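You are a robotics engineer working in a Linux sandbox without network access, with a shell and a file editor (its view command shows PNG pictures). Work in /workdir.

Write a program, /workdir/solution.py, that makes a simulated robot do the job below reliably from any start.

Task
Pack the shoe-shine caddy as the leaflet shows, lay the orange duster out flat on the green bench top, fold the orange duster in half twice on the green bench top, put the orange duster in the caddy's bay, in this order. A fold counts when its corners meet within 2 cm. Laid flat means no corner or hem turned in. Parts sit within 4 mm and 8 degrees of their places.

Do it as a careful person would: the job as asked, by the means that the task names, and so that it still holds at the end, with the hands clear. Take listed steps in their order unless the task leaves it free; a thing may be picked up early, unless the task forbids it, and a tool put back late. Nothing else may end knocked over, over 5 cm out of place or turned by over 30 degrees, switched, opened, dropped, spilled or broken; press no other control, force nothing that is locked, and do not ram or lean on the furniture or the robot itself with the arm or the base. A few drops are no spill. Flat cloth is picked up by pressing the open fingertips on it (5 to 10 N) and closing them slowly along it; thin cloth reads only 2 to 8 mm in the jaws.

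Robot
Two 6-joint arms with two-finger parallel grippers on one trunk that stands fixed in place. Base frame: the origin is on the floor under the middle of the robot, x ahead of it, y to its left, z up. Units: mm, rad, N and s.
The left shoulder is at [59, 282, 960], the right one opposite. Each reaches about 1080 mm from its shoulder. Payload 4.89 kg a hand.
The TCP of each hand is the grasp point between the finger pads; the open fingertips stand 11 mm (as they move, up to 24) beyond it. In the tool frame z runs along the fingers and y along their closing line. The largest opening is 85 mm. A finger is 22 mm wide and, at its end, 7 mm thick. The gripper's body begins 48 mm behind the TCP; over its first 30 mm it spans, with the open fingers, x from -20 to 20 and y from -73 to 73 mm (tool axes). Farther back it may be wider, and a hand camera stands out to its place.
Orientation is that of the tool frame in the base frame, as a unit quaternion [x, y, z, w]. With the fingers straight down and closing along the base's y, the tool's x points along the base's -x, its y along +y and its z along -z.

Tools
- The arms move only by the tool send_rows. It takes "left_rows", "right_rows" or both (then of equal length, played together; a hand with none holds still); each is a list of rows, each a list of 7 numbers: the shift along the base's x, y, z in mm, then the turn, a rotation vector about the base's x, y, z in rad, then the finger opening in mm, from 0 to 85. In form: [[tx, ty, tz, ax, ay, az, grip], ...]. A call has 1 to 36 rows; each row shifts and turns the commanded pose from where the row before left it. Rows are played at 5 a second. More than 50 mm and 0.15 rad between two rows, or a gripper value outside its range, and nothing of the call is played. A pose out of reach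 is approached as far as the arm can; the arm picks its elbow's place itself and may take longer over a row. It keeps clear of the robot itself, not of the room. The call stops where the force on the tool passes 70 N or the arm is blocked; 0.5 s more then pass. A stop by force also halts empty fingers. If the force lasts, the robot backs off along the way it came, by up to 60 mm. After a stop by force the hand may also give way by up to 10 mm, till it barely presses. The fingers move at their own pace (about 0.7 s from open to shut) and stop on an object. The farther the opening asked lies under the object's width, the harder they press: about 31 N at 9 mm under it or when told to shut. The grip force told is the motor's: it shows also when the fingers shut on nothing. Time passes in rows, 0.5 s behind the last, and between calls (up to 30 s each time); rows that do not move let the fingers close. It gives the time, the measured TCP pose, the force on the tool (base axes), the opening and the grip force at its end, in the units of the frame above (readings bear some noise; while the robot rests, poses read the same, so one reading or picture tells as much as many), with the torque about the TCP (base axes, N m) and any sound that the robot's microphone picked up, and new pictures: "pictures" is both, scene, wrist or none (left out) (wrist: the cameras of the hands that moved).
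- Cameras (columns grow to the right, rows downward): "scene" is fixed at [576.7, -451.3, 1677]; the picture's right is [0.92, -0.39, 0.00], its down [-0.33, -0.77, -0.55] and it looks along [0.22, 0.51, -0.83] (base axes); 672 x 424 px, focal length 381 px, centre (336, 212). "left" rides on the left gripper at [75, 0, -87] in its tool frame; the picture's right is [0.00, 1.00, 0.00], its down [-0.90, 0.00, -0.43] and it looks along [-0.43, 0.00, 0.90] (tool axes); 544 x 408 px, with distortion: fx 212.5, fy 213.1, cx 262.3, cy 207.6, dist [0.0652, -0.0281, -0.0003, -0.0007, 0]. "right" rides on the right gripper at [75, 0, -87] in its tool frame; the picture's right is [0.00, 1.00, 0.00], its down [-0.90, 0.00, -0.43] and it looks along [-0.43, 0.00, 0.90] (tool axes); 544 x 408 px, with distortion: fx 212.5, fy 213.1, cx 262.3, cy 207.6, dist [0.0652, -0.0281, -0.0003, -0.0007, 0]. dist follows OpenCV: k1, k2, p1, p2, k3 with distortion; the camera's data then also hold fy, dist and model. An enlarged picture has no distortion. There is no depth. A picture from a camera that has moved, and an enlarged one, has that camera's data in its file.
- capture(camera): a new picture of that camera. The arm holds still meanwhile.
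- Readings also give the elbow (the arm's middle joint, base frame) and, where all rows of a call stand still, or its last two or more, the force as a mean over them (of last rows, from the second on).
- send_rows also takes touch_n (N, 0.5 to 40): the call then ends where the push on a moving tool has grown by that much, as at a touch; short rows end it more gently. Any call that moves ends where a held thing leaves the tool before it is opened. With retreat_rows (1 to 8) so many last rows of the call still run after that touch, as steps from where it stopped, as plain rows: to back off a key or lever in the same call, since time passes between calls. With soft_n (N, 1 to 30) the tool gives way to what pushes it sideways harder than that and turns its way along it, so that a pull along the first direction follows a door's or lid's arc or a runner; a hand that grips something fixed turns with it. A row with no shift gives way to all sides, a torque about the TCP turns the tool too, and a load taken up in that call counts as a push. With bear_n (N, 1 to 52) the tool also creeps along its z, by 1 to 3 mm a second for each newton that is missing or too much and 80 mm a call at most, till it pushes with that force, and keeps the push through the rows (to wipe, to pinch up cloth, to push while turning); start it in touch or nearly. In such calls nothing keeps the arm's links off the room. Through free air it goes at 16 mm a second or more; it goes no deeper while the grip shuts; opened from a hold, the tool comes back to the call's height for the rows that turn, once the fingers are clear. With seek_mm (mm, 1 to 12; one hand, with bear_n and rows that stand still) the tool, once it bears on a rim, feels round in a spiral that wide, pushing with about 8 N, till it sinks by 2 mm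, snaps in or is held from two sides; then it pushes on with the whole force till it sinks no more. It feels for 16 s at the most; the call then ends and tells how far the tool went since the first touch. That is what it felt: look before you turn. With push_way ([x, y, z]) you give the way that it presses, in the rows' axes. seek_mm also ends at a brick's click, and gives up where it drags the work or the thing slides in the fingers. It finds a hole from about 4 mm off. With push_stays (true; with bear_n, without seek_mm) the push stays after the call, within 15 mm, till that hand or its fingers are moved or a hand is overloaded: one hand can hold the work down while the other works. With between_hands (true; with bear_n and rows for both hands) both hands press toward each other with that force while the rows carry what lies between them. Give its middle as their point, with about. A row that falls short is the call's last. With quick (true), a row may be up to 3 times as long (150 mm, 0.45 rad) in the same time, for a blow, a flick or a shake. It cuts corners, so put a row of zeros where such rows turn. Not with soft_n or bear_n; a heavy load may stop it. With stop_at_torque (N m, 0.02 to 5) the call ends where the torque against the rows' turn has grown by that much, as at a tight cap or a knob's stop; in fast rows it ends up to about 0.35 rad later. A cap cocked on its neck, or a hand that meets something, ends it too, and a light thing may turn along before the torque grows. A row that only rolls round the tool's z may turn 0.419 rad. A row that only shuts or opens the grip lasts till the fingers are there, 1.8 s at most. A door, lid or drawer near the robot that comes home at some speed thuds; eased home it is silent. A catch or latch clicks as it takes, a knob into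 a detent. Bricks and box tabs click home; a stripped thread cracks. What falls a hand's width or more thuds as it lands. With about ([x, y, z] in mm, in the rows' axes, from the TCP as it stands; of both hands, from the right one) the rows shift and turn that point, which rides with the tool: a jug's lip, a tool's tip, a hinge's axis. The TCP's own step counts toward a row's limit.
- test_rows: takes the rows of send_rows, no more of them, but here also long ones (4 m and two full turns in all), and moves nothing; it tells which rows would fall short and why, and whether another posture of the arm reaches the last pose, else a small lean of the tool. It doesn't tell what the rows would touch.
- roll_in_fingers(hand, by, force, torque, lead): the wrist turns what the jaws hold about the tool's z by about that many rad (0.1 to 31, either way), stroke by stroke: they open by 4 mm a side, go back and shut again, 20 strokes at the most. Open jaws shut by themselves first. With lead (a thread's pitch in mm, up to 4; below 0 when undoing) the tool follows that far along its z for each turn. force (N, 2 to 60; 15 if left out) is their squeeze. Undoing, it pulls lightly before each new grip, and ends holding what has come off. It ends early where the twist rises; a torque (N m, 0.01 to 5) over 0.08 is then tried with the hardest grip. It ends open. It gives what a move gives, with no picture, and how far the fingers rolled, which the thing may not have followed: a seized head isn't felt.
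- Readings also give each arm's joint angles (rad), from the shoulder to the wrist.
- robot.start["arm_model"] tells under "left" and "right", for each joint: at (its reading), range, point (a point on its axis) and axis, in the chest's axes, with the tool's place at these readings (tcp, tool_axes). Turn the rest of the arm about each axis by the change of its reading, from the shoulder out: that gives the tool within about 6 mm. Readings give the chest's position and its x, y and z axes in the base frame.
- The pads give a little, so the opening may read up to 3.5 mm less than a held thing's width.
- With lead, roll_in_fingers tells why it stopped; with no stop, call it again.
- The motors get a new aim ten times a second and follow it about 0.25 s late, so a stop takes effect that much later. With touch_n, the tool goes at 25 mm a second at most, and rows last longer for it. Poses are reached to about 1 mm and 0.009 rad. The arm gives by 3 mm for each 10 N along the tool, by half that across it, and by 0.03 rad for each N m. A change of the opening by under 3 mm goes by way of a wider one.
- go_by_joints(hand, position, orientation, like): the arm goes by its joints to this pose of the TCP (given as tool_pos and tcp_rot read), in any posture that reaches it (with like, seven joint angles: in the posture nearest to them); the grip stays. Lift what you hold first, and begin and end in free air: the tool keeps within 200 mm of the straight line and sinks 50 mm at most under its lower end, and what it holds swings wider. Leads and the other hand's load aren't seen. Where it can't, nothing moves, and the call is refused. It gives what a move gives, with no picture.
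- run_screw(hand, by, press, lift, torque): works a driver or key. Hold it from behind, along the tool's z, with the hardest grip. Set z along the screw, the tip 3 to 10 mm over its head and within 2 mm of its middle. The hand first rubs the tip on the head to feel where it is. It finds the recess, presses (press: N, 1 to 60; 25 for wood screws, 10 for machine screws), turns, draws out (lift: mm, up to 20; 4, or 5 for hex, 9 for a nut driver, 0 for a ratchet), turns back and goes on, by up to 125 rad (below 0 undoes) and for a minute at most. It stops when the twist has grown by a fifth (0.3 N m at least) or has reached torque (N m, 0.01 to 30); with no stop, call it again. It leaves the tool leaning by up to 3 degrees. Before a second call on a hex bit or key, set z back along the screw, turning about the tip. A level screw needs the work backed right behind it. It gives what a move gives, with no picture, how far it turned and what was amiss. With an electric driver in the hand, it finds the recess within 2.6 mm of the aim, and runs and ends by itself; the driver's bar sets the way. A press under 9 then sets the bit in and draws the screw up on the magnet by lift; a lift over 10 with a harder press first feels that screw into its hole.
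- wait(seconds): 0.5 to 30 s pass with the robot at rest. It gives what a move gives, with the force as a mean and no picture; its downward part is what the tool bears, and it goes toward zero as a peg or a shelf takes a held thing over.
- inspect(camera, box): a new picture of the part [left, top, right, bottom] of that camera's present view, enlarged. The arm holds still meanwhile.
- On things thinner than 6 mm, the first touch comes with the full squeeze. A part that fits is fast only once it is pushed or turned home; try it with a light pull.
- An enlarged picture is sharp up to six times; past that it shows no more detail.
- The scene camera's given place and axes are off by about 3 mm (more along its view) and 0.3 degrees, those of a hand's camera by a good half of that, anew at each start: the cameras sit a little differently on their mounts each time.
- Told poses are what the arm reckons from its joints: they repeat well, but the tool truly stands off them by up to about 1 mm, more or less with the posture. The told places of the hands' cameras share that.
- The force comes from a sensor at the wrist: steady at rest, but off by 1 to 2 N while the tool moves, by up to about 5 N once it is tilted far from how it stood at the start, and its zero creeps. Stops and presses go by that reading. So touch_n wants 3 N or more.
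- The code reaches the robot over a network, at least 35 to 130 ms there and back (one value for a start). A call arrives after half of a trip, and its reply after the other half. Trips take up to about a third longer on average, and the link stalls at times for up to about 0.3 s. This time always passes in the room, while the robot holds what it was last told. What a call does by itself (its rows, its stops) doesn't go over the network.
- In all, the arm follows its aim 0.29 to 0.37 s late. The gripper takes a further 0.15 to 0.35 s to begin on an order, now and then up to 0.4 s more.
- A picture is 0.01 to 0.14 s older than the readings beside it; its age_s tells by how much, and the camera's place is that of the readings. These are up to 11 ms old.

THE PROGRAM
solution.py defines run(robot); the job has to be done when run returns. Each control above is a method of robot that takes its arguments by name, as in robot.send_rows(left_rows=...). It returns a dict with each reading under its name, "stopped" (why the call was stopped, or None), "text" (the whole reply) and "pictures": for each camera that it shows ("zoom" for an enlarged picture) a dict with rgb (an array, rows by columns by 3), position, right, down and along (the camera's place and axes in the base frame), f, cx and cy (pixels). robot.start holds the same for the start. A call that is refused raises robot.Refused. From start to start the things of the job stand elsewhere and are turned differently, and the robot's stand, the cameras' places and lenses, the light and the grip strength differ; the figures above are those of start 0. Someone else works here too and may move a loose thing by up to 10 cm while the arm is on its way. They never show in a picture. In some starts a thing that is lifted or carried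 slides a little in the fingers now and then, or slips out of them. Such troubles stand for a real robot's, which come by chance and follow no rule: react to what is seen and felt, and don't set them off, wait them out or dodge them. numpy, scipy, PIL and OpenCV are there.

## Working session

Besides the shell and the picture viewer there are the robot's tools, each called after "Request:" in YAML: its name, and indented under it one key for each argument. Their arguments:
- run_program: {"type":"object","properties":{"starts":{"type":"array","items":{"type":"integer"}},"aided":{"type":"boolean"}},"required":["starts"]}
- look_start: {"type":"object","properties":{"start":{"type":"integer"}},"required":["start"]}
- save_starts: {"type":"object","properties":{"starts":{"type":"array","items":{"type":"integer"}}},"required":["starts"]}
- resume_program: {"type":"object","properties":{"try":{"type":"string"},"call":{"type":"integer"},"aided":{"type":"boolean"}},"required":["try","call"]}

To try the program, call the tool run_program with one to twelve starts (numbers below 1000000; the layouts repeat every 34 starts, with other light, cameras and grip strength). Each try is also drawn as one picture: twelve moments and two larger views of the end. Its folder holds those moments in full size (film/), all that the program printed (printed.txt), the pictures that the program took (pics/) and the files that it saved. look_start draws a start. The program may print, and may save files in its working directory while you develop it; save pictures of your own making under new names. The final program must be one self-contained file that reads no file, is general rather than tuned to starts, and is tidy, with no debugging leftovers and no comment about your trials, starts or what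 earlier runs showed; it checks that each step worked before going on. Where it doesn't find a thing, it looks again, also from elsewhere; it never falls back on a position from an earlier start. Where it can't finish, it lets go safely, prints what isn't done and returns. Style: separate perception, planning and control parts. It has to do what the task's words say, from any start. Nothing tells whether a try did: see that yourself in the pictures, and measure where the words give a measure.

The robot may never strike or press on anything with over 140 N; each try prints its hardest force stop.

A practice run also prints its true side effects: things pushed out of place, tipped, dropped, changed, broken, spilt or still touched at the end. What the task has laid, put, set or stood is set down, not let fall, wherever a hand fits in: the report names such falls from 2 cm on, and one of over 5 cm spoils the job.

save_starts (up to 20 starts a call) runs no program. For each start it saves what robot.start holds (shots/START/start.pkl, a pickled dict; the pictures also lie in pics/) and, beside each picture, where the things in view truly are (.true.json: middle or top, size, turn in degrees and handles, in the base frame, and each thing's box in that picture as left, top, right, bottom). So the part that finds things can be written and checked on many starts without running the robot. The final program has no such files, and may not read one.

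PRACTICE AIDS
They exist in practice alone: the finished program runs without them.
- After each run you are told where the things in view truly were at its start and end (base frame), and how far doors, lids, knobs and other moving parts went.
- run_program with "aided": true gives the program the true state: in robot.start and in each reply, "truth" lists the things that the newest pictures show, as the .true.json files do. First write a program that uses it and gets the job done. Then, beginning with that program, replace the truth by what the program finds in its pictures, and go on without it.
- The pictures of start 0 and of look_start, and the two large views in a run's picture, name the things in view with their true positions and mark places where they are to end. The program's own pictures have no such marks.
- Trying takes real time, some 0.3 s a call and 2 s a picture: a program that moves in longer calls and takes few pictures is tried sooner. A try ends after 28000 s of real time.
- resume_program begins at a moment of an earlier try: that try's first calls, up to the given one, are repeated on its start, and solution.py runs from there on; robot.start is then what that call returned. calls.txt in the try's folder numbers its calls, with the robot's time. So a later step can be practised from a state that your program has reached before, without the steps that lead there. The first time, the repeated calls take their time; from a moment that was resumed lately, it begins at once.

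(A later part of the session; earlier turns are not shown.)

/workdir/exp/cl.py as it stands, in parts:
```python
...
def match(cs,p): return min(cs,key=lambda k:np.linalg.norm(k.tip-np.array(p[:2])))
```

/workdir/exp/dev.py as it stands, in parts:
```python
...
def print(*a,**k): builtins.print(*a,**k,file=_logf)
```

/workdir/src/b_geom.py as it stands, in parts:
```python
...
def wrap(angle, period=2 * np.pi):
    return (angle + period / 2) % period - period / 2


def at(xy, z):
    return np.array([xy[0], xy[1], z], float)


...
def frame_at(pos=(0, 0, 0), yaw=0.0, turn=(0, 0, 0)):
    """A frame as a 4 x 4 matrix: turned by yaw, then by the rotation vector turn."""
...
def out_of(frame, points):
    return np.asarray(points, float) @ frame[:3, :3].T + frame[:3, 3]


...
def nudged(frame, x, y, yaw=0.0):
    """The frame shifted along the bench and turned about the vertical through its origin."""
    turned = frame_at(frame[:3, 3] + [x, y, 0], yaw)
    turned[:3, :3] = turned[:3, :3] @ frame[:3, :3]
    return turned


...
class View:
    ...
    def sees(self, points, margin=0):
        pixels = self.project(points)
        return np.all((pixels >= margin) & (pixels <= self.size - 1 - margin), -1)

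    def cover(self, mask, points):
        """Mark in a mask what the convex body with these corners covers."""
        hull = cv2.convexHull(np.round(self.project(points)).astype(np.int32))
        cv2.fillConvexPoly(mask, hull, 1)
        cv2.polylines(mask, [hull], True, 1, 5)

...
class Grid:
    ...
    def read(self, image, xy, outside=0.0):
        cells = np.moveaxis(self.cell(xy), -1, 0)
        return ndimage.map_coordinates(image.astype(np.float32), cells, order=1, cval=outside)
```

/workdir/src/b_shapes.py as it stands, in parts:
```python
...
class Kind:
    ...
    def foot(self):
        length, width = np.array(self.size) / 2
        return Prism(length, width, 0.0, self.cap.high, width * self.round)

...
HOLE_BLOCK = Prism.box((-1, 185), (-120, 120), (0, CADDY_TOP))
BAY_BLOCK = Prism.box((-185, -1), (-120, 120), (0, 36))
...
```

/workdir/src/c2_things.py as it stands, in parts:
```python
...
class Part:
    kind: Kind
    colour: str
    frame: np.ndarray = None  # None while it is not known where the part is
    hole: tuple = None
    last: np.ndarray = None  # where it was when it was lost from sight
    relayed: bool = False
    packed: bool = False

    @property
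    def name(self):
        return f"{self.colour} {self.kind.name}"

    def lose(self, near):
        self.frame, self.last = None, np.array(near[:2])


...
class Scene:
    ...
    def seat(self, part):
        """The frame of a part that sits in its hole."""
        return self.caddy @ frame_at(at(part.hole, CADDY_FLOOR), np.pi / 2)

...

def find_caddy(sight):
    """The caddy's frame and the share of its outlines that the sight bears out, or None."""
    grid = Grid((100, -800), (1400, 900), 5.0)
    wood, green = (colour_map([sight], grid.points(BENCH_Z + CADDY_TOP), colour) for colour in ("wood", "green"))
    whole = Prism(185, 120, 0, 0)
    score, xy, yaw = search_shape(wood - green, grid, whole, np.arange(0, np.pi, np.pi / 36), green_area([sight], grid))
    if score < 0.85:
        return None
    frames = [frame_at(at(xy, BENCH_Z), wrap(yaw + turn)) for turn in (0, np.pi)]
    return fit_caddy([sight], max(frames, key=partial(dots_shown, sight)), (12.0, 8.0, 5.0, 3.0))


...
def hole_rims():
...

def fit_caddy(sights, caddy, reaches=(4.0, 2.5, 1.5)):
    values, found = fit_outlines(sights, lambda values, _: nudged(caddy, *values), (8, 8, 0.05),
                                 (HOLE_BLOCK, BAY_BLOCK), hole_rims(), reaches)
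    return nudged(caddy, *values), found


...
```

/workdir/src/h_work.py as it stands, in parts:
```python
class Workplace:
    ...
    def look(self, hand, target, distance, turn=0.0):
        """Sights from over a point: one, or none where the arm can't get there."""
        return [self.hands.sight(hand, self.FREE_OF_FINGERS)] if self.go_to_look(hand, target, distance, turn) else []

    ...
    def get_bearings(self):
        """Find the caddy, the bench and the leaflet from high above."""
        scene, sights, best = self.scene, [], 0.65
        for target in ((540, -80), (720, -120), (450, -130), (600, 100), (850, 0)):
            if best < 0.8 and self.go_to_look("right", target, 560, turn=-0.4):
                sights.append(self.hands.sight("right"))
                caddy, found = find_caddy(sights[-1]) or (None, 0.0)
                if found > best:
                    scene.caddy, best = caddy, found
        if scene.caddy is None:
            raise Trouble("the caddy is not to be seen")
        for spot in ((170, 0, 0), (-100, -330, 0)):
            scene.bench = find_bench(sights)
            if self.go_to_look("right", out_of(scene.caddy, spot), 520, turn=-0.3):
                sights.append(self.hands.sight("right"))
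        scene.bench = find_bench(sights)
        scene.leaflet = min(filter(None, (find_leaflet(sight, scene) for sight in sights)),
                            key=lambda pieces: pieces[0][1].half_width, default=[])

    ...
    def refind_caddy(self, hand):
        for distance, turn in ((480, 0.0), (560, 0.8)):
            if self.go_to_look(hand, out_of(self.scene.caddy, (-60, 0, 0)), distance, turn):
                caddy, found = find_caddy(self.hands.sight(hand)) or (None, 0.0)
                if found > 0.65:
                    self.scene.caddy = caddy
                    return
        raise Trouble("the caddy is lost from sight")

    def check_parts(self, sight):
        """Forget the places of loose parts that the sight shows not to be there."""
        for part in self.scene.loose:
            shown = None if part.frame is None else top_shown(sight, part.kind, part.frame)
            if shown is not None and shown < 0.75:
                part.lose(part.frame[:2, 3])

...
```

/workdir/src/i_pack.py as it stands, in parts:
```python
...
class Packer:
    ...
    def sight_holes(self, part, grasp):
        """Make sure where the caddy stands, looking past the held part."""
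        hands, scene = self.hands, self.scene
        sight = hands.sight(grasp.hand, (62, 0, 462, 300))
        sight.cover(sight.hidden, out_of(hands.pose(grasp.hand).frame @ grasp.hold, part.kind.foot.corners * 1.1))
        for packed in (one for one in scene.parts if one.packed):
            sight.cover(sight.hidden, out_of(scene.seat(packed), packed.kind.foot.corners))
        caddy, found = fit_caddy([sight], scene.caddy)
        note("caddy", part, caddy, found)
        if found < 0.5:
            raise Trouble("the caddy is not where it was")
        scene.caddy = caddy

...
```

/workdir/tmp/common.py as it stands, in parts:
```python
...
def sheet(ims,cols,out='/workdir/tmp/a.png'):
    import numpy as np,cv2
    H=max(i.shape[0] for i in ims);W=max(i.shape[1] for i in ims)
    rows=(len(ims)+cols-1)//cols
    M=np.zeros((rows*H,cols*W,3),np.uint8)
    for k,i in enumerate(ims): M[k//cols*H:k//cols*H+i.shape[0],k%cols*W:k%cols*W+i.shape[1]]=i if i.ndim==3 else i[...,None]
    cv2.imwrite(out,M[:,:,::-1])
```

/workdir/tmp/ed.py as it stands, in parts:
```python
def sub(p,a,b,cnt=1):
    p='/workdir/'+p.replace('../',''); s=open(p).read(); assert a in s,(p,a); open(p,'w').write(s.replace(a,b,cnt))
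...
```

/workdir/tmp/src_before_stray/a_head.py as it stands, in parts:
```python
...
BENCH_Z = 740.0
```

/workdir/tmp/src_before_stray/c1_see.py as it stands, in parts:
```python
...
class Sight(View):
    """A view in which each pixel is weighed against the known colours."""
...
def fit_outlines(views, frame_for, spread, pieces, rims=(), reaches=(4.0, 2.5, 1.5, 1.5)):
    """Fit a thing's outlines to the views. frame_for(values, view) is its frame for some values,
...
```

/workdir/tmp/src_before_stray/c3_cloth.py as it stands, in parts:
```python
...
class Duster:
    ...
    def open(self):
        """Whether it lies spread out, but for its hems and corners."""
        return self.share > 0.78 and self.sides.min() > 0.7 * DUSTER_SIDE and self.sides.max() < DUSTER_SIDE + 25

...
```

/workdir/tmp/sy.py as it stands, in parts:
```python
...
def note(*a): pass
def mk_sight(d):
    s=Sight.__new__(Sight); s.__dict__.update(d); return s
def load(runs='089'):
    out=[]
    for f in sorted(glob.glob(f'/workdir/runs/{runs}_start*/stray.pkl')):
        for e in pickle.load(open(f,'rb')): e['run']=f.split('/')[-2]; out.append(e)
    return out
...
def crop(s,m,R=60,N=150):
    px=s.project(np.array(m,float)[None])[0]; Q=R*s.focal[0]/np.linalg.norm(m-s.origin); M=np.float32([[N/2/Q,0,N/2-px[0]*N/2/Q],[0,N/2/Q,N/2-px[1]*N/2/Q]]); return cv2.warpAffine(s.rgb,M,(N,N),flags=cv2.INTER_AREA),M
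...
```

```bash
cd /workdir; cp -r src tmp/src_before_main; cd tmp; python3 - <<'E'
from ed import *
# caddy with packed parts
sub('src/c2_things.py','''def find_caddy(sight):
    """The caddy's frame and the share of its outlines that the sight bears out, or None."""''','''def find_caddy(sight, scene):
    """The caddy's frame and the share of its outlines that the sight bears out."""''')
sub('src/c2_things.py','''    if score < 0.85:
        return None
    frames = [frame_at(at(xy, BENCH_Z), wrap(yaw + turn)) for turn in (0, np.pi)]
    return fit_caddy([sight], max(frames, key=partial(dots_shown, sight)), (12.0, 8.0, 5.0, 3.0))
''','''    if score < 0.85:
        return None, 0.0
    frames = [frame_at(at(xy, BENCH_Z), wrap(yaw + turn)) for turn in (0, np.pi)]
    return fit_caddy(sight, replace(scene, caddy=max(frames, key=partial(dots_shown, sight))), (12.0, 8.0, 5.0, 3.0))
''')
sub('src/c2_things.py','''def fit_caddy(sights, caddy, reaches=(4.0, 2.5, 1.5)):
    values, found = fit_outlines(sights, lambda values, _: nudged(caddy, *values), (8, 8, 0.05),
                                 (HOLE_BLOCK, BAY_BLOCK), hole_rims(), reaches)
    return nudged(caddy, *values), found
''','''def fit_caddy(sight, scene, reaches=(4.0, 2.5, 1.5)):
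    for part in scene.packed:
        sight.cover(sight.hidden, out_of(scene.seat(part), part.kind.foot.corners))
    values, found = fit_outlines([sight], lambda values, _: nudged(scene.caddy, *values), (8, 8, 0.05),
                                 (HOLE_BLOCK, BAY_BLOCK), hole_rims(), reaches)
    return nudged(scene.caddy, *values), found
''')
sub('src/c2_things.py','''    @property
    def missing(self):''','''    @property
    def packed(self):
        return [part for part in self.parts if part.packed]

    @property
    def missing(self):''')
sub('src/h_work.py','caddy, found = find_caddy(sights[-1]) or (None, 0.0)','caddy, found = find_caddy(sights[-1], scene)')
sub('src/h_work.py','caddy, found = find_caddy(self.hands.sight(hand)) or (None, 0.0)','caddy, found = find_caddy(self.hands.sight(hand), self.scene)')
sub('src/h_work.py','''    def check_parts(self, sight):''','''    def check_caddy(self, hand):
        """Make sure that the caddy stands where it did, else find it anew."""
        for sight in self.look(hand, self.scene.caddy[:2, 3], 420):
            caddy, found = fit_caddy(sight, self.scene)
            note("caddy", None, caddy, found)
            if found > 0.6:
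                self.scene.caddy = caddy
                return
        self.refind_caddy(hand)

    def check_parts(self, sight):''')
sub('src/i_pack.py','''        for packed in (one for one in scene.parts if one.packed):
            sight.cover(sight.hidden, out_of(scene.seat(packed), packed.kind.foot.corners))
        caddy, found = fit_caddy([sight], scene.caddy)
''','''        caddy, found = fit_caddy(sight, scene)
''')
E
cd ..; cat tmp/sy.py; cat tmp/t1.py; cat tmp/common.py; cat tmp/s1.py
```

```text
from common import *
import time
exec(load_src())
np.set_printoptions(precision=1,suppress=True,linewidth=200)
def note(*a): pass
def mk_sight(d):
    s=Sight.__new__(Sight); s.__dict__.update(d); return s
def load(runs='089'):
    out=[]
    for f in sorted(glob.glob(f'/workdir/runs/{runs}_start*/stray.pkl')):
        for e in pickle.load(open(f,'rb')): e['run']=f.split('/')[-2]; out.append(e)
    return out
ALL=[(k,c) for k in LEAFLET_ORDER for c in k.colours]
def scene_for(e):
    """the scene of a record; parts that the harness skipped are put back where they truly are, as far as known"""
    names=[f'{c} {k.name}' for k,c in ALL]
    txt=open(f"/workdir/runs/{e['run']}/dev.txt").read(); txt=txt[:txt.index(f"[{e['n']} ")]
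    gone=[n for n in names if f'SKIPPED the {n} ' in txt]; kc=[x for x,n in zip(ALL,names) if n not in gone]
    sc=Scene([Part(k,c,fr,h,packed=p) for (k,c),(fr,h,p) in zip(kc,e['parts'])],e['caddy'],e['bench'],[(f,Prism(*p)) for f,p in e['leaflet']])
    return sc,[p for p in sc.parts if p.name==e['name']][0],gone
def crop(s,m,R=60,N=150):
    px=s.project(np.array(m,float)[None])[0]; Q=R*s.focal[0]/np.linalg.norm(m-s.origin); M=np.float32([[N/2/Q,0,N/2-px[0]*N/2/Q],[0,N/2/Q,N/2-px[1]*N/2/Q]]); return cv2.warpAffine(s.rgb,M,(N,N),flags=cv2.INTER_AREA),M
if __name__=='__main__':
    E=load(); seen=set(); G=[]
    for e in E:
        key=(e['run'],e['name'],tuple(np.round(np.array(e['truth']['centre'])/6)))
        if np.linalg.norm(e['xy']-e['truth']['centre'][:2])<42 and key not in seen and len(e['sights'])>1: seen.add(key); G.append(e)
    B=[e for e in E if np.linalg.norm(e['xy']-e['truth']['centre'][:2])>60 and len(e['sights'])>1]; seen=set(); B2=[]
    for e in B:
        key=(e['run'],e['name'],tuple(np.round(e['xy']/80)))
        if key not in seen: seen.add(key); B2.append(e)
    print(len(E),len(G),len(B2)); pickle.dump(G,open('good.pkl','wb')); pickle.dump(B2,open('bad.pkl','wb'))
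    ims=[]
    for i,e in enumerate(G):
        im,_=crop(mk_sight(e['sights'][0]),np.array(e['truth']['centre']),58,130); cv2.putText(im,f"{i} t{e['truth']['tilt']}",(2,12),0,.4,(255,255,0)); ims.append(im)
    sheet(ims,12)
# offline: finder + rescue plan on the two real drops
from common import *
import time,pl1
from s1 import *
def note(*a): pass
def scene_now(i,T):
    sc=scene_of(i,False)
    for p in sc.parts:
        t=T[p.name]; p.frame=frame_at([*t['centre'][:2],round(t['foot_top_z'][0])],np.radians(t['yaw']))
        d=[(np.linalg.norm(out_of(sc.caddy,at(h,0))[:2]-t['centre'][:2]),h) for h in p.kind.holes]
        if min(d)[0]<6 and t['foot_top_z'][0]<756: p.packed=True; p.hole=min(d)[1]
    return sc
for r,i,name,ns in(('018_start1',1,'brown dauber',(124,128,130)),('018_start5',5,'blue cream pot',None)):
    L=pickle.load(open(f'/workdir/runs/{r}/log.pkl','rb')); X=pickle.load(open(f'/workdir/runs/{r}/extra.pkl','rb')); mount=X[0][4]
    T={}
    for n,c,p,t in L:
        if n<200: T.update({x['name']:x for x in t or []})
    sc=scene_now(i,T); part=[p for p in sc.parts if p.name==name][0]; part.frame=None; m=np.array(T[name]['centre']); print(T[name])
    S=[(n,Sight(p,mount)) for n,c,p,t in L if (110 if i==1 else 67)<n<(133 if i==1 else 90)]; S=[(n,s) for n,s in S if s.sees(m[None],30)[0]]; print([(n,(s.origin-m).astype(int)) for n,s in S])
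    for n,s in S: print(n,[x-m[:2] for x in stray_spots(s,sc,part)])
    t0=time.time(); fr,me,fo=find_stray([s for n,s in S][-3:],sc,part,m[:2]+[8,-6]); print(time.time()-t0,out_of(fr,part.kind.middle)-m,np.degrees(tilt_of(fr)),fr[:3,2],me,fo)
    part.frame=settled(fr,part.kind); s=start(i); arms={h:Arm(s,h) for h in HANDS}
    for k in range(0):
        t0=time.time(); trip=TransferPlanner(arms,sc,part).plan(); print(time.time()-t0,trip and (trip.pick.grasp.hand,trip.pick.grasp.pitch,trip.pick.grasp.grip,trip.pick.opening,trip.pick.pose.lean,trip.put.pose.lean,trip.put.frame[:3,3],tilt_of(trip.put.frame),trip.seats,trip.cost))
        if not trip or trip.seats: break
        part.frame=trip.put.frame
import glob,pickle,json,os,sys
def load_src(*names):
    return ''.join(open(f).read() for f in sorted(glob.glob('/workdir/src/*.py')) if not names or os.path.basename(f)[0] in names)
def truth(i):
    T={}
    for c in ('scene','left','right'):
        for t in json.load(open(f'/workdir/shots/{i}/pics/000_{c}.true.json'))['things']: T[t['name']]=t
    return T
def start(i): return pickle.load(open(f'/workdir/shots/{i}/start.pkl','rb'))
def sheet(ims,cols,out='/workdir/tmp/a.png'):
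    import numpy as np,cv2
    H=max(i.shape[0] for i in ims);W=max(i.shape[1] for i in ims)
    rows=(len(ims)+cols-1)//cols
    M=np.zeros((rows*H,cols*W,3),np.uint8)
    for k,i in enumerate(ims): M[k//cols*H:k//cols*H+i.shape[0],k%cols*W:k%cols*W+i.shape[1]]=i if i.ndim==3 else i[...,None]
    cv2.imwrite(out,M[:,:,::-1])
from common import *
import time,pl1
exec(load_src())
np.set_printoptions(precision=2,suppress=True,linewidth=200)
def scene_of(i,packed=True):
    T=pl1.true_scene(i); sc=Scene([Part(k,c,q.frame,q.hole,packed=packed) for (k,c),q in zip([(k,c) for k in LEAFLET_ORDER for c in k.colours],T.parts)],T.caddy,T.bench)
    sc.leaflet=[(f,Prism(**{k:getattr(p,k) for k in('half_length','half_width','low','high','rounding','middle')})) for f,p in T.leaflet]; return sc
def rect(c,yaw,a,b):
    r=Prism(a/2,b/2,0,0).rim(0)[:,:2]; r=np.linspace(r,np.roll(r,-1,0),200,endpoint=False).transpose(1,0,2).reshape(-1,2); return Duster(c+r@turn2(yaw).T,True)
if __name__=='__main__':
  for i in map(int,sys.argv[1:]):
    sc=scene_of(i); s=start(i); arms={h:Arm(s,h) for h in HANDS}; t0=time.time()
    d={**truth(i),**truth(i+34)}['orange duster']; site=next(find_sites(arms,sc,np.array(d['centre'][:2])),None); t1=time.time()
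    out=f"{i} {(sc.bench+BENCH_SIZE/2).astype(int)} site {site.middle-sc.caddy[:2,3]} {site.yaw}"
    h=plan_fold(arms,sc,rect(site.middle,site.yaw,270,270),0)
    if h:
        w=h.pinches['left'].inward; out+=f" f1 way {w} cost {h.cost:.1f}"; c=site.middle+w*67
        h=plan_fold(arms,sc,rect(c,angle_of(w),138,270),1)
    if h:
        (hand,p),=h.pinches.items(); out+=f" f2 {hand} {p.inward} {h.cost:.1f}"; c=c+p.inward*67
        h=plan_stow(arms,sc,rect(c,angle_of(w),138,138),-p.inward)
    if h: out+=f" stow {list(h.grips)} {h.cost:.1f}"
    print(out,f'{t1-t0:.0f}s {time.time()-t1:.0f}s',flush=True)
```

```bash
cd /workdir; for s in 5 40 43 13 14 15; do echo "== $s"; grep -E "left |SKIPPED|GAVE|DROP|looking again|real [0-9.]+$" runs/089_start$s/dev.txt | grep -v "trip\|pick" | cut -c1-150; done
```

```text
== 5
DROP black buffing brush [157.7  48.9 122.3]
black buffing brush: it slipped out of the fingers; looking again
[57 111.0] left black buffing brush packed True found 0.79 [-0.7 -1. ] true in caddy [-1.  0.] foot 752.0 tilt 0 caddy [745.0, -60.0] -90.0
brown buffing brush: the jaws did not close on it; looking again
DROP brown buffing brush [ 156.2 -104.8  121.2]
brown buffing brush: it slipped out of the fingers; looking again
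brown buffing brush: no way to move it; looking again
brown buffing brush: the jaws did not close on it; looking again
brown buffing brush: the jaws did not close on it; looking again
brown buffing brush: the fingers met something on the way down; looking again
SKIPPED the brown buffing brush is not in its place
[156 321.4] left blue cream pot packed True found 0.97 [ 0.4 -0.2] true in caddy [ 1. -1.] foot 752.0 tilt 0 caddy [745.0, -60.0] -90.0
[174 352.9] left red cream pot packed True found 0.88 [0.6 0. ] true in caddy [1. 1.] foot 752.0 tilt 0 caddy [745.0, -60.0] -90.0
DROP black dauber [ 57.2 -38.7 142.9]
black dauber: it slipped out of the fingers; looking again
[220 441.4] left black dauber packed True found 0.75 [-0.1  0.7] true in caddy [0. 0.] foot 752.0 tilt 0 caddy [745.0, -60.0] -90.0
[238 473.6] left brown dauber packed True found 0.76 [-0.  -0.6] true in caddy [ 0. -1.] foot 752.0 tilt 0 caddy [745.0, -60.0] -90.0
DROP cream dauber [102.  -40.  130.1]
cream dauber: it slipped out of the fingers; looking again
cream dauber: no way to move it; looking again
cream dauber: no way to move it; looking again
cream dauber: no way to move it; looking again
cream dauber: no way to move it; looking again
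cream dauber: no way to move it; looking again
SKIPPED the cream dauber is not in its place
DROP brown wax tin [ 34.7  -0.2 109.6]
brown wax tin: it slipped out of the fingers; looking again
brown wax tin: the jaws did not close on it; looking again
brown wax tin: the jaws did not close on it; looking again
brown wax tin: the jaws did not close on it; looking again
brown wax tin: the jaws did not close on it; looking again
brown wax tin: the jaws did not close on it; looking again
SKIPPED the brown wax tin is not in its place
DROP black wax tin [ 25.8  -3.9 111.1]
black wax tin: it slipped out of the fingers; looking again
black wax tin: the fingers met something on the way down; looking again
black wax tin: not to be seen; looking again
black wax tin: not to be seen; looking again
black wax tin: not to be seen; looking again
black wax tin: not to be seen; looking again
SKIPPED the black wax tin is not in its place
      call 821 send_rows stopped in row 18 (right hand): the held thing left the tool; the commanded
cream wax tin: it slipped out of the fingers; looking again
cream wax tin: the jaws did not close on it; looking again
cream wax tin: the jaws did not close on it; looking again
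      call 913 send_rows stopped in row 3 (right hand): the held thing left the tool; the commanded 
cream wax tin: it slipped out of the fingers; looking again
cream wax tin: no way to move it; looking again
SKIPPED the cream wax tin is not in its place
real 2024.6367044448853
== 40
[39 74.5] left black buffing brush packed True found 0.86 [0.4 0.7] true in caddy [0. 0.] foot 752.0 tilt 0 caddy [445.0, 40.0] -90.0
[57 109.9] left brown buffing brush packed True found 0.76 [ 0.4 -1.1] true in caddy [1. 0.] foot 752.0 tilt 0 caddy [445.0, 40.0] -90.0
blue cream pot: it is not where it was; looking again
[87 167.6] left blue cream pot packed True found 0.96 [-0.3  0. ] true in caddy [1. 0.] foot 752.0 tilt 0 caddy [445.0, 40.0] -90.0
[104 214.5] left red cream pot packed False found 0.86 [-2.7 -2.3] true in caddy [-2. -1.] foot 752.0 tilt 0 caddy [445.0, 40.0] -90.0
DROP black dauber [103.3  40.4 130. ]
black dauber: it slipped out of the fingers; looking again
black dauber: not to be seen; looking again
black dauber: not to be seen; looking again
black dauber: not to be seen; looking again
black dauber: not to be seen; looking again
black dauber: not to be seen; looking again
SKIPPED the black dauber is not in its place
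brown dauber: no way to move it; looking again
brown dauber: the jaws did not close on it; looking again
SKIPPED the brown dauber is not in its place
DROP cream dauber [ 84.  -93.3 143. ]
cream dauber: it slipped out of the fingers; looking again
cream dauber: the jaws did not close on it; looking again
cream dauber: the jaws did not close on it; looking again
cream dauber: the jaws did not close on it; looking again
cream dauber: it is not where it was; looking again
cream dauber: it is not where it was; looking again
SKIPPED the cream dauber is not in its place
[700 1215.6] left brown wax tin packed True found 0.70 [-2.1 -0.4] true in caddy [-1.  0.] foot 752.0 tilt 0 caddy [445.0, 40.0] -90.0
[718 1252.7] left black wax tin packed True found 1.00 [-0.9 -0.6] true in caddy [0. 0.] foot 752.0 tilt 0 caddy [445.0, 40.0] -90.0
cream wax tin: the fingers met something on the way down; looking again
cream wax tin: the jaws did not close on it; looking again
DROP cream wax tin [ -30.8 -362.8   95.6]
cream wax tin: it slipped out of the fingers; looking again
cream wax tin: the caddy is not where it was; looking again
SKIPPED the cream wax tin is not in its place
real 1857.576726436615
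== 43
DROP black buffing brush [161.5 -93.7 114.3]
black buffing brush: it slipped out of the fingers; looking again
[57 101.8] left black buffing brush packed True found 0.56 [-0.3 -2.4] true in caddy [0. 0.] foot 752.0 tilt 0 caddy [495.0, -10.0] -90.0
DROP brown buffing brush [157.1 -54.4 113.7]
brown buffing brush: it slipped out of the fingers; looking again
[107 213.9] left brown buffing brush packed False found 0.87 [-1.2  3.5] true in caddy [-1.  1.] foot 752.0 tilt 0 caddy [495.0, -10.0] -90.0
brown buffing brush: the jaws did not close on it; looking again
brown buffing brush: no way to move it; looking again
brown buffing brush: no way to move it; looking again
SKIPPED the brown buffing brush is not in its place
DROP blue cream pot [ 83.  -19.7 121.5]
blue cream pot: it slipped out of the fingers; looking again
[211 475.9] left blue cream pot packed True found 0.92 [0.  0.3] true in caddy [1. 0.] foot 752.0 tilt 0 caddy [495.0, -10.0] -90.0
DROP red cream pot [103.  -85.  123.8]
red cream pot: it slipped out of the fingers; looking again
[269 590.9] left red cream pot packed True found 0.78 [-0.4  0.4] true in caddy [0. 1.] foot 752.0 tilt 0 caddy [495.0, -10.0] -90.0
DROP black dauber [102.6  41.5 130.6]
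black dauber: it slipped out of the fingers; looking again
black dauber: not to be seen; looking again
black dauber: not to be seen; looking again
black dauber: not to be seen; looking again
black dauber: not to be seen; looking again
black dauber: not to be seen; looking again
SKIPPED the black dauber is not in its place
DROP brown dauber [102.7  -1.  130.5]
brown dauber: it slipped out of the fingers; looking again
brown dauber: the jaws did not close on it; looking again
brown dauber: the jaws did not close on it; looking again
brown dauber: the jaws did not close on it; looking again
brown dauber: the jaws did not close on it; looking again
brown dauber: it is not where it was; looking again
SKIPPED the brown dauber is not in its place
cream dauber: it is not where it was; looking again
cream dauber: it is not where it was; looking again
cream dauber: it is not where it was; looking again
SKIPPED the cream dauber is not in its place
DROP brown wax tin [ -30.  -108.   110.9]
brown wax tin: it slipped out of the fingers; looking again
brown wax tin: the fingers met something on the way down; looking again
brown wax tin: the fingers met something on the way down; looking again
brown wax tin: the fingers met something on the way down; looking again
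brown wax tin: the fingers met something on the way down; looking again
brown wax tin: the fingers met something on the way down; looking again
SKIPPED the brown wax tin is not in its place
DROP black wax tin [ 37.3  48.  110.5]
black wax tin: it slipped out of the fingers; looking again
black wax tin: the jaws did not close on it; looking again
      call 848 send_rows stopped in row 1 (right hand): the held thing left the tool; the commanded 
black wax tin: the jaws did not close on it; looking again
black wax tin: the fingers met something on the way down; looking again
black wax tin: the fingers met something on the way down; looking again
black wax tin: the fingers met something on the way down; looking again
SKIPPED the black wax tin is not in its place
DROP cream wax tin [  11.7 -117.6  110.1]
cream wax tin: it slipped out of the fingers; looking again
cream wax tin: no way to move it; looking again
cream wax tin: no way to move it; looking again
cream wax tin: no way to move it; looking again
cream wax tin: the jaws did not close on it; looking again
cream wax tin: the jaws did not close on it; looking again
SKIPPED the cream wax tin is not in its place
real 2374.806528568268
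== 13
[47 98.2] left black buffing brush packed True found 0.89 [0.1 1.6] true in caddy [0. 1.] foot 752.0 tilt 0 caddy [795.0, 40.0] -90.0
DROP brown buffing brush [ 117.8 -102.4  120.8]
brown buffing brush: it slipped out of the fingers; looking again
brown buffing brush: no way to move it; looking again
brown buffing brush: no way to move it; looking again
brown buffing brush: no way to move it; looking again
brown buffing brush: no way to move it; looking again
brown buffing brush: no way to move it; looking again
SKIPPED the brown buffing brush is not in its place
DROP blue cream pot [ 86.   62.2 135.5]
blue cream pot: it slipped out of the fingers; looking again
blue cream pot: it slipped out of the fingers; looking again
      call 137 send_rows stopped in row 1 (right hand): the held thing left the tool; the commanded 
[177 342.4] left blue cream pot packed True found 0.89 [-1.6 -1.3] true in caddy [0. 0.] foot 752.0 tilt 0 caddy [795.0, 40.0] -90.0
DROP red cream pot [  86.  -144.4  134.1]
red cream pot: it slipped out of the fingers; looking again
SKIPPED the red cream pot is not in its place
[333 626.2] left brown dauber packed True found 0.79 [-0.3 -1.9] true in caddy [ 0. -1.] foot 752.0 tilt 0 caddy [795.0, 40.0] -90.0
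[350 657.6] left black dauber packed True found 0.81 [-0.9 -1.9] true in caddy [ 0. -1.] foot 752.0 tilt 0 caddy [795.0, 40.0] -90.0
[367 687.0] left cream dauber packed True found 0.68 [-0.1 -1. ] true in caddy [0. 0.] foot 752.0 tilt 0 caddy [795.0, 40.0] -90.0
DROP brown wax tin [-104.  -165.9  112.9]
brown wax tin: it slipped out of the fingers; looking again
brown wax tin: the jaws did not close on it; looking again
brown wax tin: the jaws did not close on it; looking again
brown wax tin: the jaws did not close on it; looking again
brown wax tin: the jaws did not close on it; looking again
      call 457 send_rows stopped in row 2 (right hand): the held thing left the tool; the commanded 
brown wax tin: the jaws did not close on it; looking again
SKIPPED the brown wax tin is not in its place
black wax tin: the caddy is not where it was; looking again
      call 495 send_rows stopped in row 15 (right hand): the held thing left the tool; the commanded
black wax tin: it slipped out of the fingers; looking again
black wax tin: it is not where it was; looking again
black wax tin: it is not where it was; looking again
SKIPPED the black wax tin is not in its place
cream wax tin: the jaws did not close on it; looking again
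cream wax tin: the fingers met something on the way down; looking again
cream wax tin: the jaws did not close on it; looking again
SKIPPED the cream wax tin is not in its place
real 1778.6220397949219
== 14
DROP black buffing brush [106.6  -6.4 115.9]
black buffing brush: it slipped out of the fingers; looking again
[65 132.6] left black buffing brush packed True found 0.83 [0.3 1.9] true in caddy [0. 1.] foot 752.0 tilt 0 caddy [745.0, -10.0] -90.0
brown buffing brush: it is not where it was; looking again
      call 87 send_rows stopped in row 11 (right hand): the held thing left the tool; the commanded
brown buffing brush: it slipped out of the fingers; looking again
[110 210.9] left brown buffing brush packed True found 0.81 [ 0.8 -0.3] true in caddy [1. 1.] foot 752.0 tilt 0 caddy [745.0, -10.0] -90.0
[129 246.4] left blue cream pot packed True found 0.84 [-0.4  0.2] true in caddy [1. 0.] foot 752.0 tilt 0 caddy [745.0, -10.0] -90.0
      call 140 send_rows stopped in row 11 (right hand): the held thing left the tool; the commanded
red cream pot: it slipped out of the fingers; looking again
[165 305.2] left red cream pot packed True found 0.90 [-0.2 -0.3] true in caddy [ 1. -1.] foot 752.0 tilt 0 caddy [745.0, -10.0] -90.0
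DROP black dauber [ 99.1  36.9 144.6]
black dauber: it slipped out of the fingers; looking again
[210 400.1] left black dauber packed True found 0.66 [-0.4 -0.1] true in caddy [-1. -1.] foot 752.0 tilt 0 caddy [745.0, -10.0] -90.0
[230 434.5] left brown dauber packed True found 0.77 [-0.5  0.3] true in caddy [0. 0.] foot 752.0 tilt 0 caddy [745.0, -10.0] -90.0
[247 462.7] left cream dauber packed True found 0.88 [-0.3  1.8] true in caddy [0. 1.] foot 752.0 tilt 0 caddy [745.0, -10.0] -90.0
      call 261 send_rows stopped in row 9 (right hand): the held thing left the tool; the commanded 
brown wax tin: it slipped out of the fingers; looking again
brown wax tin: the jaws did not close on it; looking again
brown wax tin: the jaws did not close on it; looking again
brown wax tin: the jaws did not close on it; looking again
brown wax tin: the jaws did not close on it; looking again
brown wax tin: the jaws did not close on it; looking again
SKIPPED the brown wax tin is not in its place
      call 356 send_rows stopped in row 14 (right hand): the held thing left the tool; the commanded
black wax tin: it slipped out of the fingers; looking again
black wax tin: it is not where it was; looking again
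SKIPPED the black wax tin is not in its place
DROP cream wax tin [  -7.8 -101.4  110.9]
cream wax tin: it slipped out of the fingers; looking again
cream wax tin: it is not where it was; looking again
cream wax tin: it is not where it was; looking again
SKIPPED the cream wax tin is not in its place
real 1720.7958810329437
== 15
DROP black buffing brush [ 41.4 -69.7 109.3]
black buffing brush: it slipped out of the fingers; looking again
black buffing brush: the jaws did not close on it; looking again
black buffing brush: the jaws did not close on it; looking again
black buffing brush: the jaws did not close on it; looking again
black buffing brush: the jaws did not close on it; looking again
black buffing brush: the jaws did not close on it; looking again
SKIPPED the black buffing brush is not in its place
[129 266.2] left brown buffing brush packed True found 0.92 [1.5 1.3] true in caddy [1. 1.] foot 752.0 tilt 0 caddy [795.0, -60.0] -90.0
DROP blue cream pot [105.4 -85.7 135.3]
blue cream pot: it slipped out of the fingers; looking again
[189 410.7] left blue cream pot packed True found 0.85 [-1.1 -0. ] true in caddy [0. 1.] foot 752.0 tilt 0 caddy [795.0, -60.0] -90.0
DROP red cream pot [  25.7 -239.2  121.8]
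red cream pot: it slipped out of the fingers; looking again
[223 468.2] left red cream pot packed True found 0.93 [-0.2  0.5] true in caddy [1. 0.] foot 752.0 tilt 0 caddy [795.0, -60.0] -90.0
[241 501.1] left brown dauber packed True found 0.67 [0.3 0.8] true in caddy [-1.  0.] foot 752.0 tilt 0 caddy [795.0, -60.0] -90.0
DROP black dauber [-102.9 -129.6  144.8]
black dauber: it slipped out of the fingers; looking again
      call 265 send_rows stopped in row 2 (right hand): the held thing left the tool; the commanded 
black dauber: the jaws did not close on it; looking again
black dauber: it is not where it was; looking again
black dauber: it is not where it was; looking again
black dauber: the jaws did not close on it; looking again
black dauber: it is not where it was; looking again
SKIPPED the black dauber is not in its place
DROP cream dauber [ 153.1 -268.4  144.8]
cream dauber: it slipped out of the fingers; looking again
[386 803.8] left cream dauber packed True found 0.72 [ 0.2 -0.7] true in caddy [1. 0.] foot 752.0 tilt 0 caddy [795.0, -60.0] -90.0
[403 836.6] left brown wax tin packed True found 0.70 [-1.9 -0.2] true in caddy [0. 0.] foot 752.0 tilt 0 caddy [795.0, -60.0] -90.0
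[420 871.2] left black wax tin packed True found 0.62 [ 0.9 -0.1] true in caddy [-2. -1.] foot 752.0 tilt 0 caddy [795.0, -60.0] -90.0
cream wax tin: the jaws did not close on it; looking again
cream wax tin: the jaws did not close on it; looking again
cream wax tin: it is not where it was; looking again
cream wax tin: it is not where it was; looking again
cream wax tin: it is not where it was; looking again
SKIPPED the cream wax tin is not in its place
real 1545.8956816196442
```

```bash
cd /workdir/tmp; cat > dr.py <<'E'
import pickle,glob,re,numpy as np
for d in sorted(glob.glob('/workdir/runs/089_start*'))+['/workdir/runs/018_start1','/workdir/runs/018_start5']:
    L=open(d+'/dev.txt').read().split('\n'); H=pickle.load(open(d+'/hist.pkl','rb')); n=0; seen=set()
    cad=None
    for i,l in enumerate(L):
        m=re.match(r'\[(\d+) [\d.]+\] trouble (.*) it slipped',l)
        if m:
            n=int(m[1]); name=m[2]; forced=any(x.startswith('DROP') for x in L[i-2:i]); T=None
            r=[r for k,_,_,r in H if k==n][0]; h='left' if r['left_tool_pos'][2]<r['right_tool_pos'][2] else 'right'; p=np.array(r[h+'_tool_pos'])
            for k,_,_,r in H:
                for t in r.get('truth') or []:
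                    if t['name']=='shoe-shine caddy' and k<=n: cad=np.array(t['centre'])
                    if k>n+1 and t['name']==name and T is None: T=t
            if T: print(d.split('/')[-1],n,'forced' if forced else 'REAL  ',name,'hand',(p-[*cad[:2],740]).astype(int),'lands',(np.array(T['centre'])-[*cad[:2],740]).astype(int),'dist',int(np.linalg.norm(p[:2]-T['centre'][:2])),'tilt',T['tilt'])
E
python3 dr.py | sort -k5,6 -s | awk '{print}' | cut -c1-140
```

```text
089_start1 31 REAL   black buffing brush hand [-133 -190  102] lands [-147 -179   15] dist 18 tilt 90
089_start10 32 forced black buffing brush hand [144  -2 116] lands [127 -50  41] dist 50 tilt 0
089_start13 58 forced brown buffing brush hand [ 117 -104  120] lands [ 64 -93  38] dist 54 tilt 90
089_start14 34 forced black buffing brush hand [107  -6 115] lands [ 47 -62  41] dist 81 tilt 0
089_start14 87 REAL   brown buffing brush hand [ 131 -234  116] lands [ 116 -332   18] dist 98 tilt 0
089_start15 33 forced black buffing brush hand [ 42 -69 109] lands [ 16 -74  47] dist 26 tilt 94
089_start2 39 forced black buffing brush hand [ 82 -58 126] lands [  53 -143   33] dist 89 tilt 22
089_start3 34 forced black buffing brush hand [158 -73 114] lands [ 131 -163   15] dist 93 tilt 90
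089_start3 94 forced brown buffing brush hand [ 138 -102  114] lands [  65 -211   15] dist 130 tilt 90
089_start38 34 forced black buffing brush hand [ 185 -166  114] lands [ 184 -206   15] dist 39 tilt 90
089_start38 84 forced brown buffing brush hand [  94 -184  113] lands [  61 -260   18] dist 82 tilt 0
089_start43 34 forced black buffing brush hand [159 -93 114] lands [ 171 -184   18] dist 90 tilt 0
089_start43 68 forced brown buffing brush hand [156 -54 113] lands [156 -87  38] dist 32 tilt 10
089_start5 33 forced black buffing brush hand [159  47 122] lands [138  30  41] dist 27 tilt 0
089_start5 84 forced brown buffing brush hand [ 157 -104  121] lands [ 204 -184   15] dist 91 tilt 90
089_start7 34 forced black buffing brush hand [156  52 121] lands [154  31  41] dist 21 tilt 0
089_start1 127 forced blue cream pot hand [  78 -156  121] lands [  91 -317   18] dist 160 tilt 90
089_start13 108 forced blue cream pot hand [ 85  60 135] lands [26 -2 36] dist 86 tilt 72
089_start13 136 REAL   blue cream pot hand [  82 -287  123] lands [  51 -237   18] dist 59 tilt 90
089_start13 188 forced red cream pot hand [  86 -144  134] lands [  64 -169   18] dist 33 tilt 90
089_start14 140 REAL   red cream pot hand [  26 -176  122] lands [ -53 -270   23] dist 122 tilt 0
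089_start15 138 forced blue cream pot hand [106 -84 135] lands [ 137 -205   18] dist 123 tilt 90
089_start15 198 forced red cream pot hand [  27 -238  121] lands [   3 -346   23] dist 109 tilt 0
089_start2 107 forced blue cream pot hand [  37 -137  124] lands [  12 -275   23] dist 139 tilt 0
089_start43 157 forced blue cream pot hand [ 83 -19 121] lands [ 124 -179   23] dist 164 tilt 180
089_start43 221 forced red cream pot hand [101 -85 123] lands [ 209 -138   18] dist 119 tilt 90
089_start7 85 forced blue cream pot hand [ 83  -8 121] lands [ 74 -82  46] dist 74 tilt 0
089_start1 191 forced black dauber hand [ 74 -57 130] lands [  54 -188   12] dist 132 tilt 90
089_start1 253 forced cream dauber hand [ 110 -102  142] lands [ 117 -190   12] dist 87 tilt 90
089_start10 134 forced brown dauber hand [ 71 -30 130] lands [  9 -66  40] dist 72 tilt 43
089_start10 182 forced cream dauber hand [109 -66 142] lands [ 148 -292   12] dist 228 tilt 90
089_start14 174 forced black dauber hand [ 99  36 144] lands [117   1  37] dist 39 tilt 56
089_start15 251 forced black dauber hand [-101 -129  144] lands [-119 -188   12] dist 61 tilt 90
089_start15 325 forced cream dauber hand [ 154 -267  144] lands [ 208 -364   12] dist 109 tilt 90
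089_start2 162 forced brown dauber hand [ -27 -193  131] lands [ -63 -203   12] dist 36 tilt 90
089_start2 278 forced cream dauber hand [ 92 -42 132] lands [ 76 -70  51] dist 31 tilt 0
089_start3 189 forced black dauber hand [ 56 -31 130] lands [  44 -109   35] dist 78 tilt 90
089_start40 175 forced black dauber hand [102  40 130] lands [82 -3 51] dist 48 tilt 0
089_start40 592 forced cream dauber hand [ 83 -94 143] lands [   4 -191   12] dist 125 tilt 90
089_start43 278 forced black dauber hand [101  41 130] lands [ 91 -36  51] dist 78 tilt 0
089_start43 538 forced brown dauber hand [101   0 130] lands [ 16 -84  36] dist 119 tilt 59
089_start5 184 forced black dauber hand [ 58 -40 142] lands [ 27 -48  32] dist 32 tilt 70
089_start5 247 forced cream dauber hand [103 -41 130] lands [ 88 -52  33] dist 18 tilt 75
089_start7 137 forced black dauber hand [ 119 -132  130] lands [ 115 -257   12] dist 124 tilt 90
089_start7 184 forced brown dauber hand [ -74 -293  130] lands [-112 -368   12] dist 83 tilt 90
089_start7 204 REAL   brown dauber hand [ -13 -339   59] lands [ 253 -297   12] dist 269 tilt 90
089_start1 338 forced brown wax tin hand [ -79 -285  110] lands [-109 -328   13] dist 51 tilt 0
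089_start10 227 forced brown wax tin hand [ 34  -1 110] lands [ 39 -39  36] dist 38 tilt 0
089_start10 318 forced black wax tin hand [ 37  72 112] lands [34 71 25] dist 3 tilt 0
089_start13 378 forced brown wax tin hand [-104 -165  112] lands [-175 -242   13] dist 104 tilt 0
089_start13 495 REAL   black wax tin hand [ 129 -292   97] lands [ 153 -274   13] dist 29 tilt 0
089_start14 262 REAL   brown wax tin hand [ 34   0 131] lands [34 -2 25] dist 2 tilt 0
089_start14 356 REAL   black wax tin hand [  32 -158  110] lands [  20 -206   13] dist 49 tilt 0
089_start14 447 forced cream wax tin hand [  -7 -102  110] lands [ -75 -170   13] dist 95 tilt 0
089_start2 360 forced brown wax tin hand [-31 -81 110] lands [ -64 -165   13] dist 89 tilt 0
089_start2 545 forced cream wax tin hand [ 166 -205  113] lands [ 238 -275   13] dist 99 tilt 0
089_start3 300 forced brown wax tin hand [ -77 -106  110] lands [-128 -150   13] dist 66 tilt 0
089_start38 206 forced brown wax tin hand [ 16 -17 110] lands [-37 -75  25] dist 78 tilt 0
089_start38 309 forced black wax tin hand [ -19 -101  110] lands [ -41 -175   13] dist 77 tilt 0
089_start40 761 forced cream wax tin hand [ -31 -364   95] lands [ -26 -327   13] dist 37 tilt 0
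089_start43 737 forced brown wax tin hand [ -31 -107  110] lands [ -65 -205   13] dist 103 tilt 0
089_start43 817 forced black wax tin hand [ 35  48 110] lands [ 35 -50  35] dist 98 tilt 26
089_start43 901 forced cream wax tin hand [  10 -117  110] lands [  30 -222   13] dist 106 tilt 180
089_start5 405 forced brown wax tin hand [ 33   0 109] lands [65 35 36] dist 46 tilt 180
089_start5 498 forced black wax tin hand [ 25  -3 111] lands [ 53 -73  40] dist 75 tilt 123
089_start5 821 REAL   cream wax tin hand [ 22 -97 110] lands [   7 -200   13] dist 104 tilt 0
089_start5 913 REAL   cream wax tin hand [63 24 84] lands [-106   16   25] dist 169 tilt 0
089_start7 264 forced brown wax tin hand [ 36   0 110] lands [ 53 -71  34] dist 73 tilt 157Traceback (most recent call last):
  File "/workdir/tmp/dr.py", line 3, in <module>
    L=open(d+'/dev.txt').read().split('\n'); H=pickle.load(open(d+'/hist.pkl','rb')); n=0; seen=set()
                                                           ~~~~^^^^^^^^^^^^^^^^^^^^
FileNotFoundError: [Errno 2] No such file or directory: '/workdir/runs/018_start1/hist.pkl'
```

```bash
cd /workdir/tmp; cat > v1.py <<'E'
from sy import *
G=pickle.load(open('good.pkl','rb')); ims=[]
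for i,e in enumerate(G):
    if sys.argv[1] in e['name']:
        print(i,e['run'],e['n'],e['name'],e['truth']['tilt'],e['truth']['centre'],len(e['sights']))
        if str(i) in sys.argv[2:]:
            for s in e['sights']:
                im,_=crop(mk_sight(s),np.array(e['truth']['centre']),45 if 'brush' not in e['name'] else 60,200); cv2.putText(im,f"{i} {e['name'][:5]} t{e['truth']['tilt']}",(2,12),0,.4,(255,255,0)); ims.append(im)
            ims+=[im*0]*(3-len(e['sights']))
if ims: sheet(ims,6)
E
python3 v1.py tin
```

```text
7 089_start1 347 brown wax tin 0 [386.0, -438.0, 753.0] 3
8 089_start1 372 brown wax tin 0 [332.0, -417.0, 753.0] 3
9 089_start1 387 brown wax tin 0 [316.0, -409.0, 753.0] 3
10 089_start1 402 brown wax tin 0 [295.0, -406.0, 753.0] 3
14 089_start10 260 brown wax tin 0 [734.0, -49.0, 776.0] 3
15 089_start10 282 brown wax tin 88 [533.0, -350.0, 766.0] 3
22 089_start13 488 black wax tin 0 [995.0, -140.0, 753.0] 3
23 089_start13 504 black wax tin 0 [961.0, -209.0, 753.0] 3
24 089_start13 540 black wax tin 88 [909.0, -255.0, 766.0] 3
25 089_start13 584 cream wax tin 0 [713.0, 91.0, 812.0] 3
26 089_start13 601 cream wax tin 141 [650.0, 48.0, 778.0] 3
32 089_start14 365 black wax tin 0 [765.0, -216.0, 753.0] 3
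33 089_start14 387 black wax tin 0 [852.0, -319.0, 753.0] 3
34 089_start14 411 black wax tin 0 [850.0, -327.0, 753.0] 3
35 089_start14 472 cream wax tin 0 [670.0, -180.0, 753.0] 3
36 089_start14 493 cream wax tin 0 [657.0, -369.0, 753.0] 3
37 089_start14 519 cream wax tin 88 [617.0, -347.0, 765.0] 3
43 089_start15 451 cream wax tin 0 [699.0, -22.0, 765.0] 3
44 089_start15 466 cream wax tin 0 [681.0, -37.0, 765.0] 3
45 089_start15 483 cream wax tin 0 [662.0, -23.0, 765.0] 3
48 089_start2 474 black wax tin 0 [793.0, -361.0, 753.0] 3
49 089_start2 498 black wax tin 0 [772.0, -338.0, 753.0] 3
50 089_start2 525 black wax tin 0 [753.0, -361.0, 753.0] 3
51 089_start2 554 cream wax tin 0 [1043.0, -282.0, 753.0] 3
54 089_start3 406 cream wax tin 0 [780.0, -351.0, 753.0] 3
55 089_start3 429 cream wax tin 0 [523.0, -378.0, 753.0] 3
56 089_start3 451 cream wax tin 88 [485.0, -405.0, 765.0] 3
59 089_start38 410 cream wax tin 0 [705.0, -188.0, 753.0] 3
60 089_start38 446 cream wax tin 0 [685.0, -201.0, 753.0] 3
63 089_start40 734 cream wax tin 0 [453.0, -200.0, 753.0] 3
64 089_start40 751 cream wax tin 0 [479.0, -197.0, 753.0] 3
65 089_start40 770 cream wax tin 0 [419.0, -287.0, 753.0] 3
66 089_start40 792 cream wax tin 88 [398.0, -304.0, 765.0] 3
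72 089_start43 826 black wax tin 26 [530.0, -60.0, 775.0] 3
73 089_start43 843 black wax tin 0 [535.0, -43.0, 776.0] 3
74 089_start43 858 black wax tin 0 [519.0, -61.0, 776.0] 3
80 089_start5 545 black wax tin 123 [798.0, -133.0, 780.0] 3
81 089_start5 875 cream wax tin 0 [651.0, -26.0, 765.0] 3
87 089_start7 334 brown wax tin 157 [748.0, -131.0, 774.0] 3
88 089_start7 405 cream wax tin 0 [601.0, -25.0, 765.0] 3
89 089_start7 420 cream wax tin 0 [587.0, -35.0, 765.0] 3
90 089_start7 436 cream wax tin 0 [576.0, -52.0, 765.0] 3
91 089_start7 451 cream wax tin 0 [556.0, -65.0, 765.0] 3
92 089_start7 466 cream wax tin 0 [544.0, -82.0, 765.0] 3
```

```bash
cd /workdir/tmp; python3 v1.py tin 7 15 22 35 37 72 80 87 >/dev/null; cp a.png b.png; cat > v2.py <<'E'
from sy import *
ims=[]
for r,n0,name in(('089_start43',901,'cream wax tin'),('089_start5',405,'brown wax tin'),('089_start43',157,'blue cream pot')):
    L=pickle.load(open(f'/workdir/runs/{r}/log.pkl','rb')); k=0
    for n,c,p,t in L:
        T=[x for x in t or [] if x['name']==name]
        if n>n0 and T and T[0]['tilt']>170 and k<6:
            s=Sight(p); m=np.array(T[0]['centre'],float)
            if s.sees(m[None],25)[0]: im,_=crop(s,m,45,200); cv2.putText(im,f"{n} {name[:5]}",(2,12),0,.4,(255,255,0)); ims.append(im); k+=1
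    ims+=[im*0]*(6-k)
sheet(ims,6)
E
python3 v2.py; python3 -c "
import cv2,numpy as np
cv2.imwrite('a.png',np.vstack([cv2.imread('b.png'),cv2.imread('a.png')]))"
```

```text
(no output)
```

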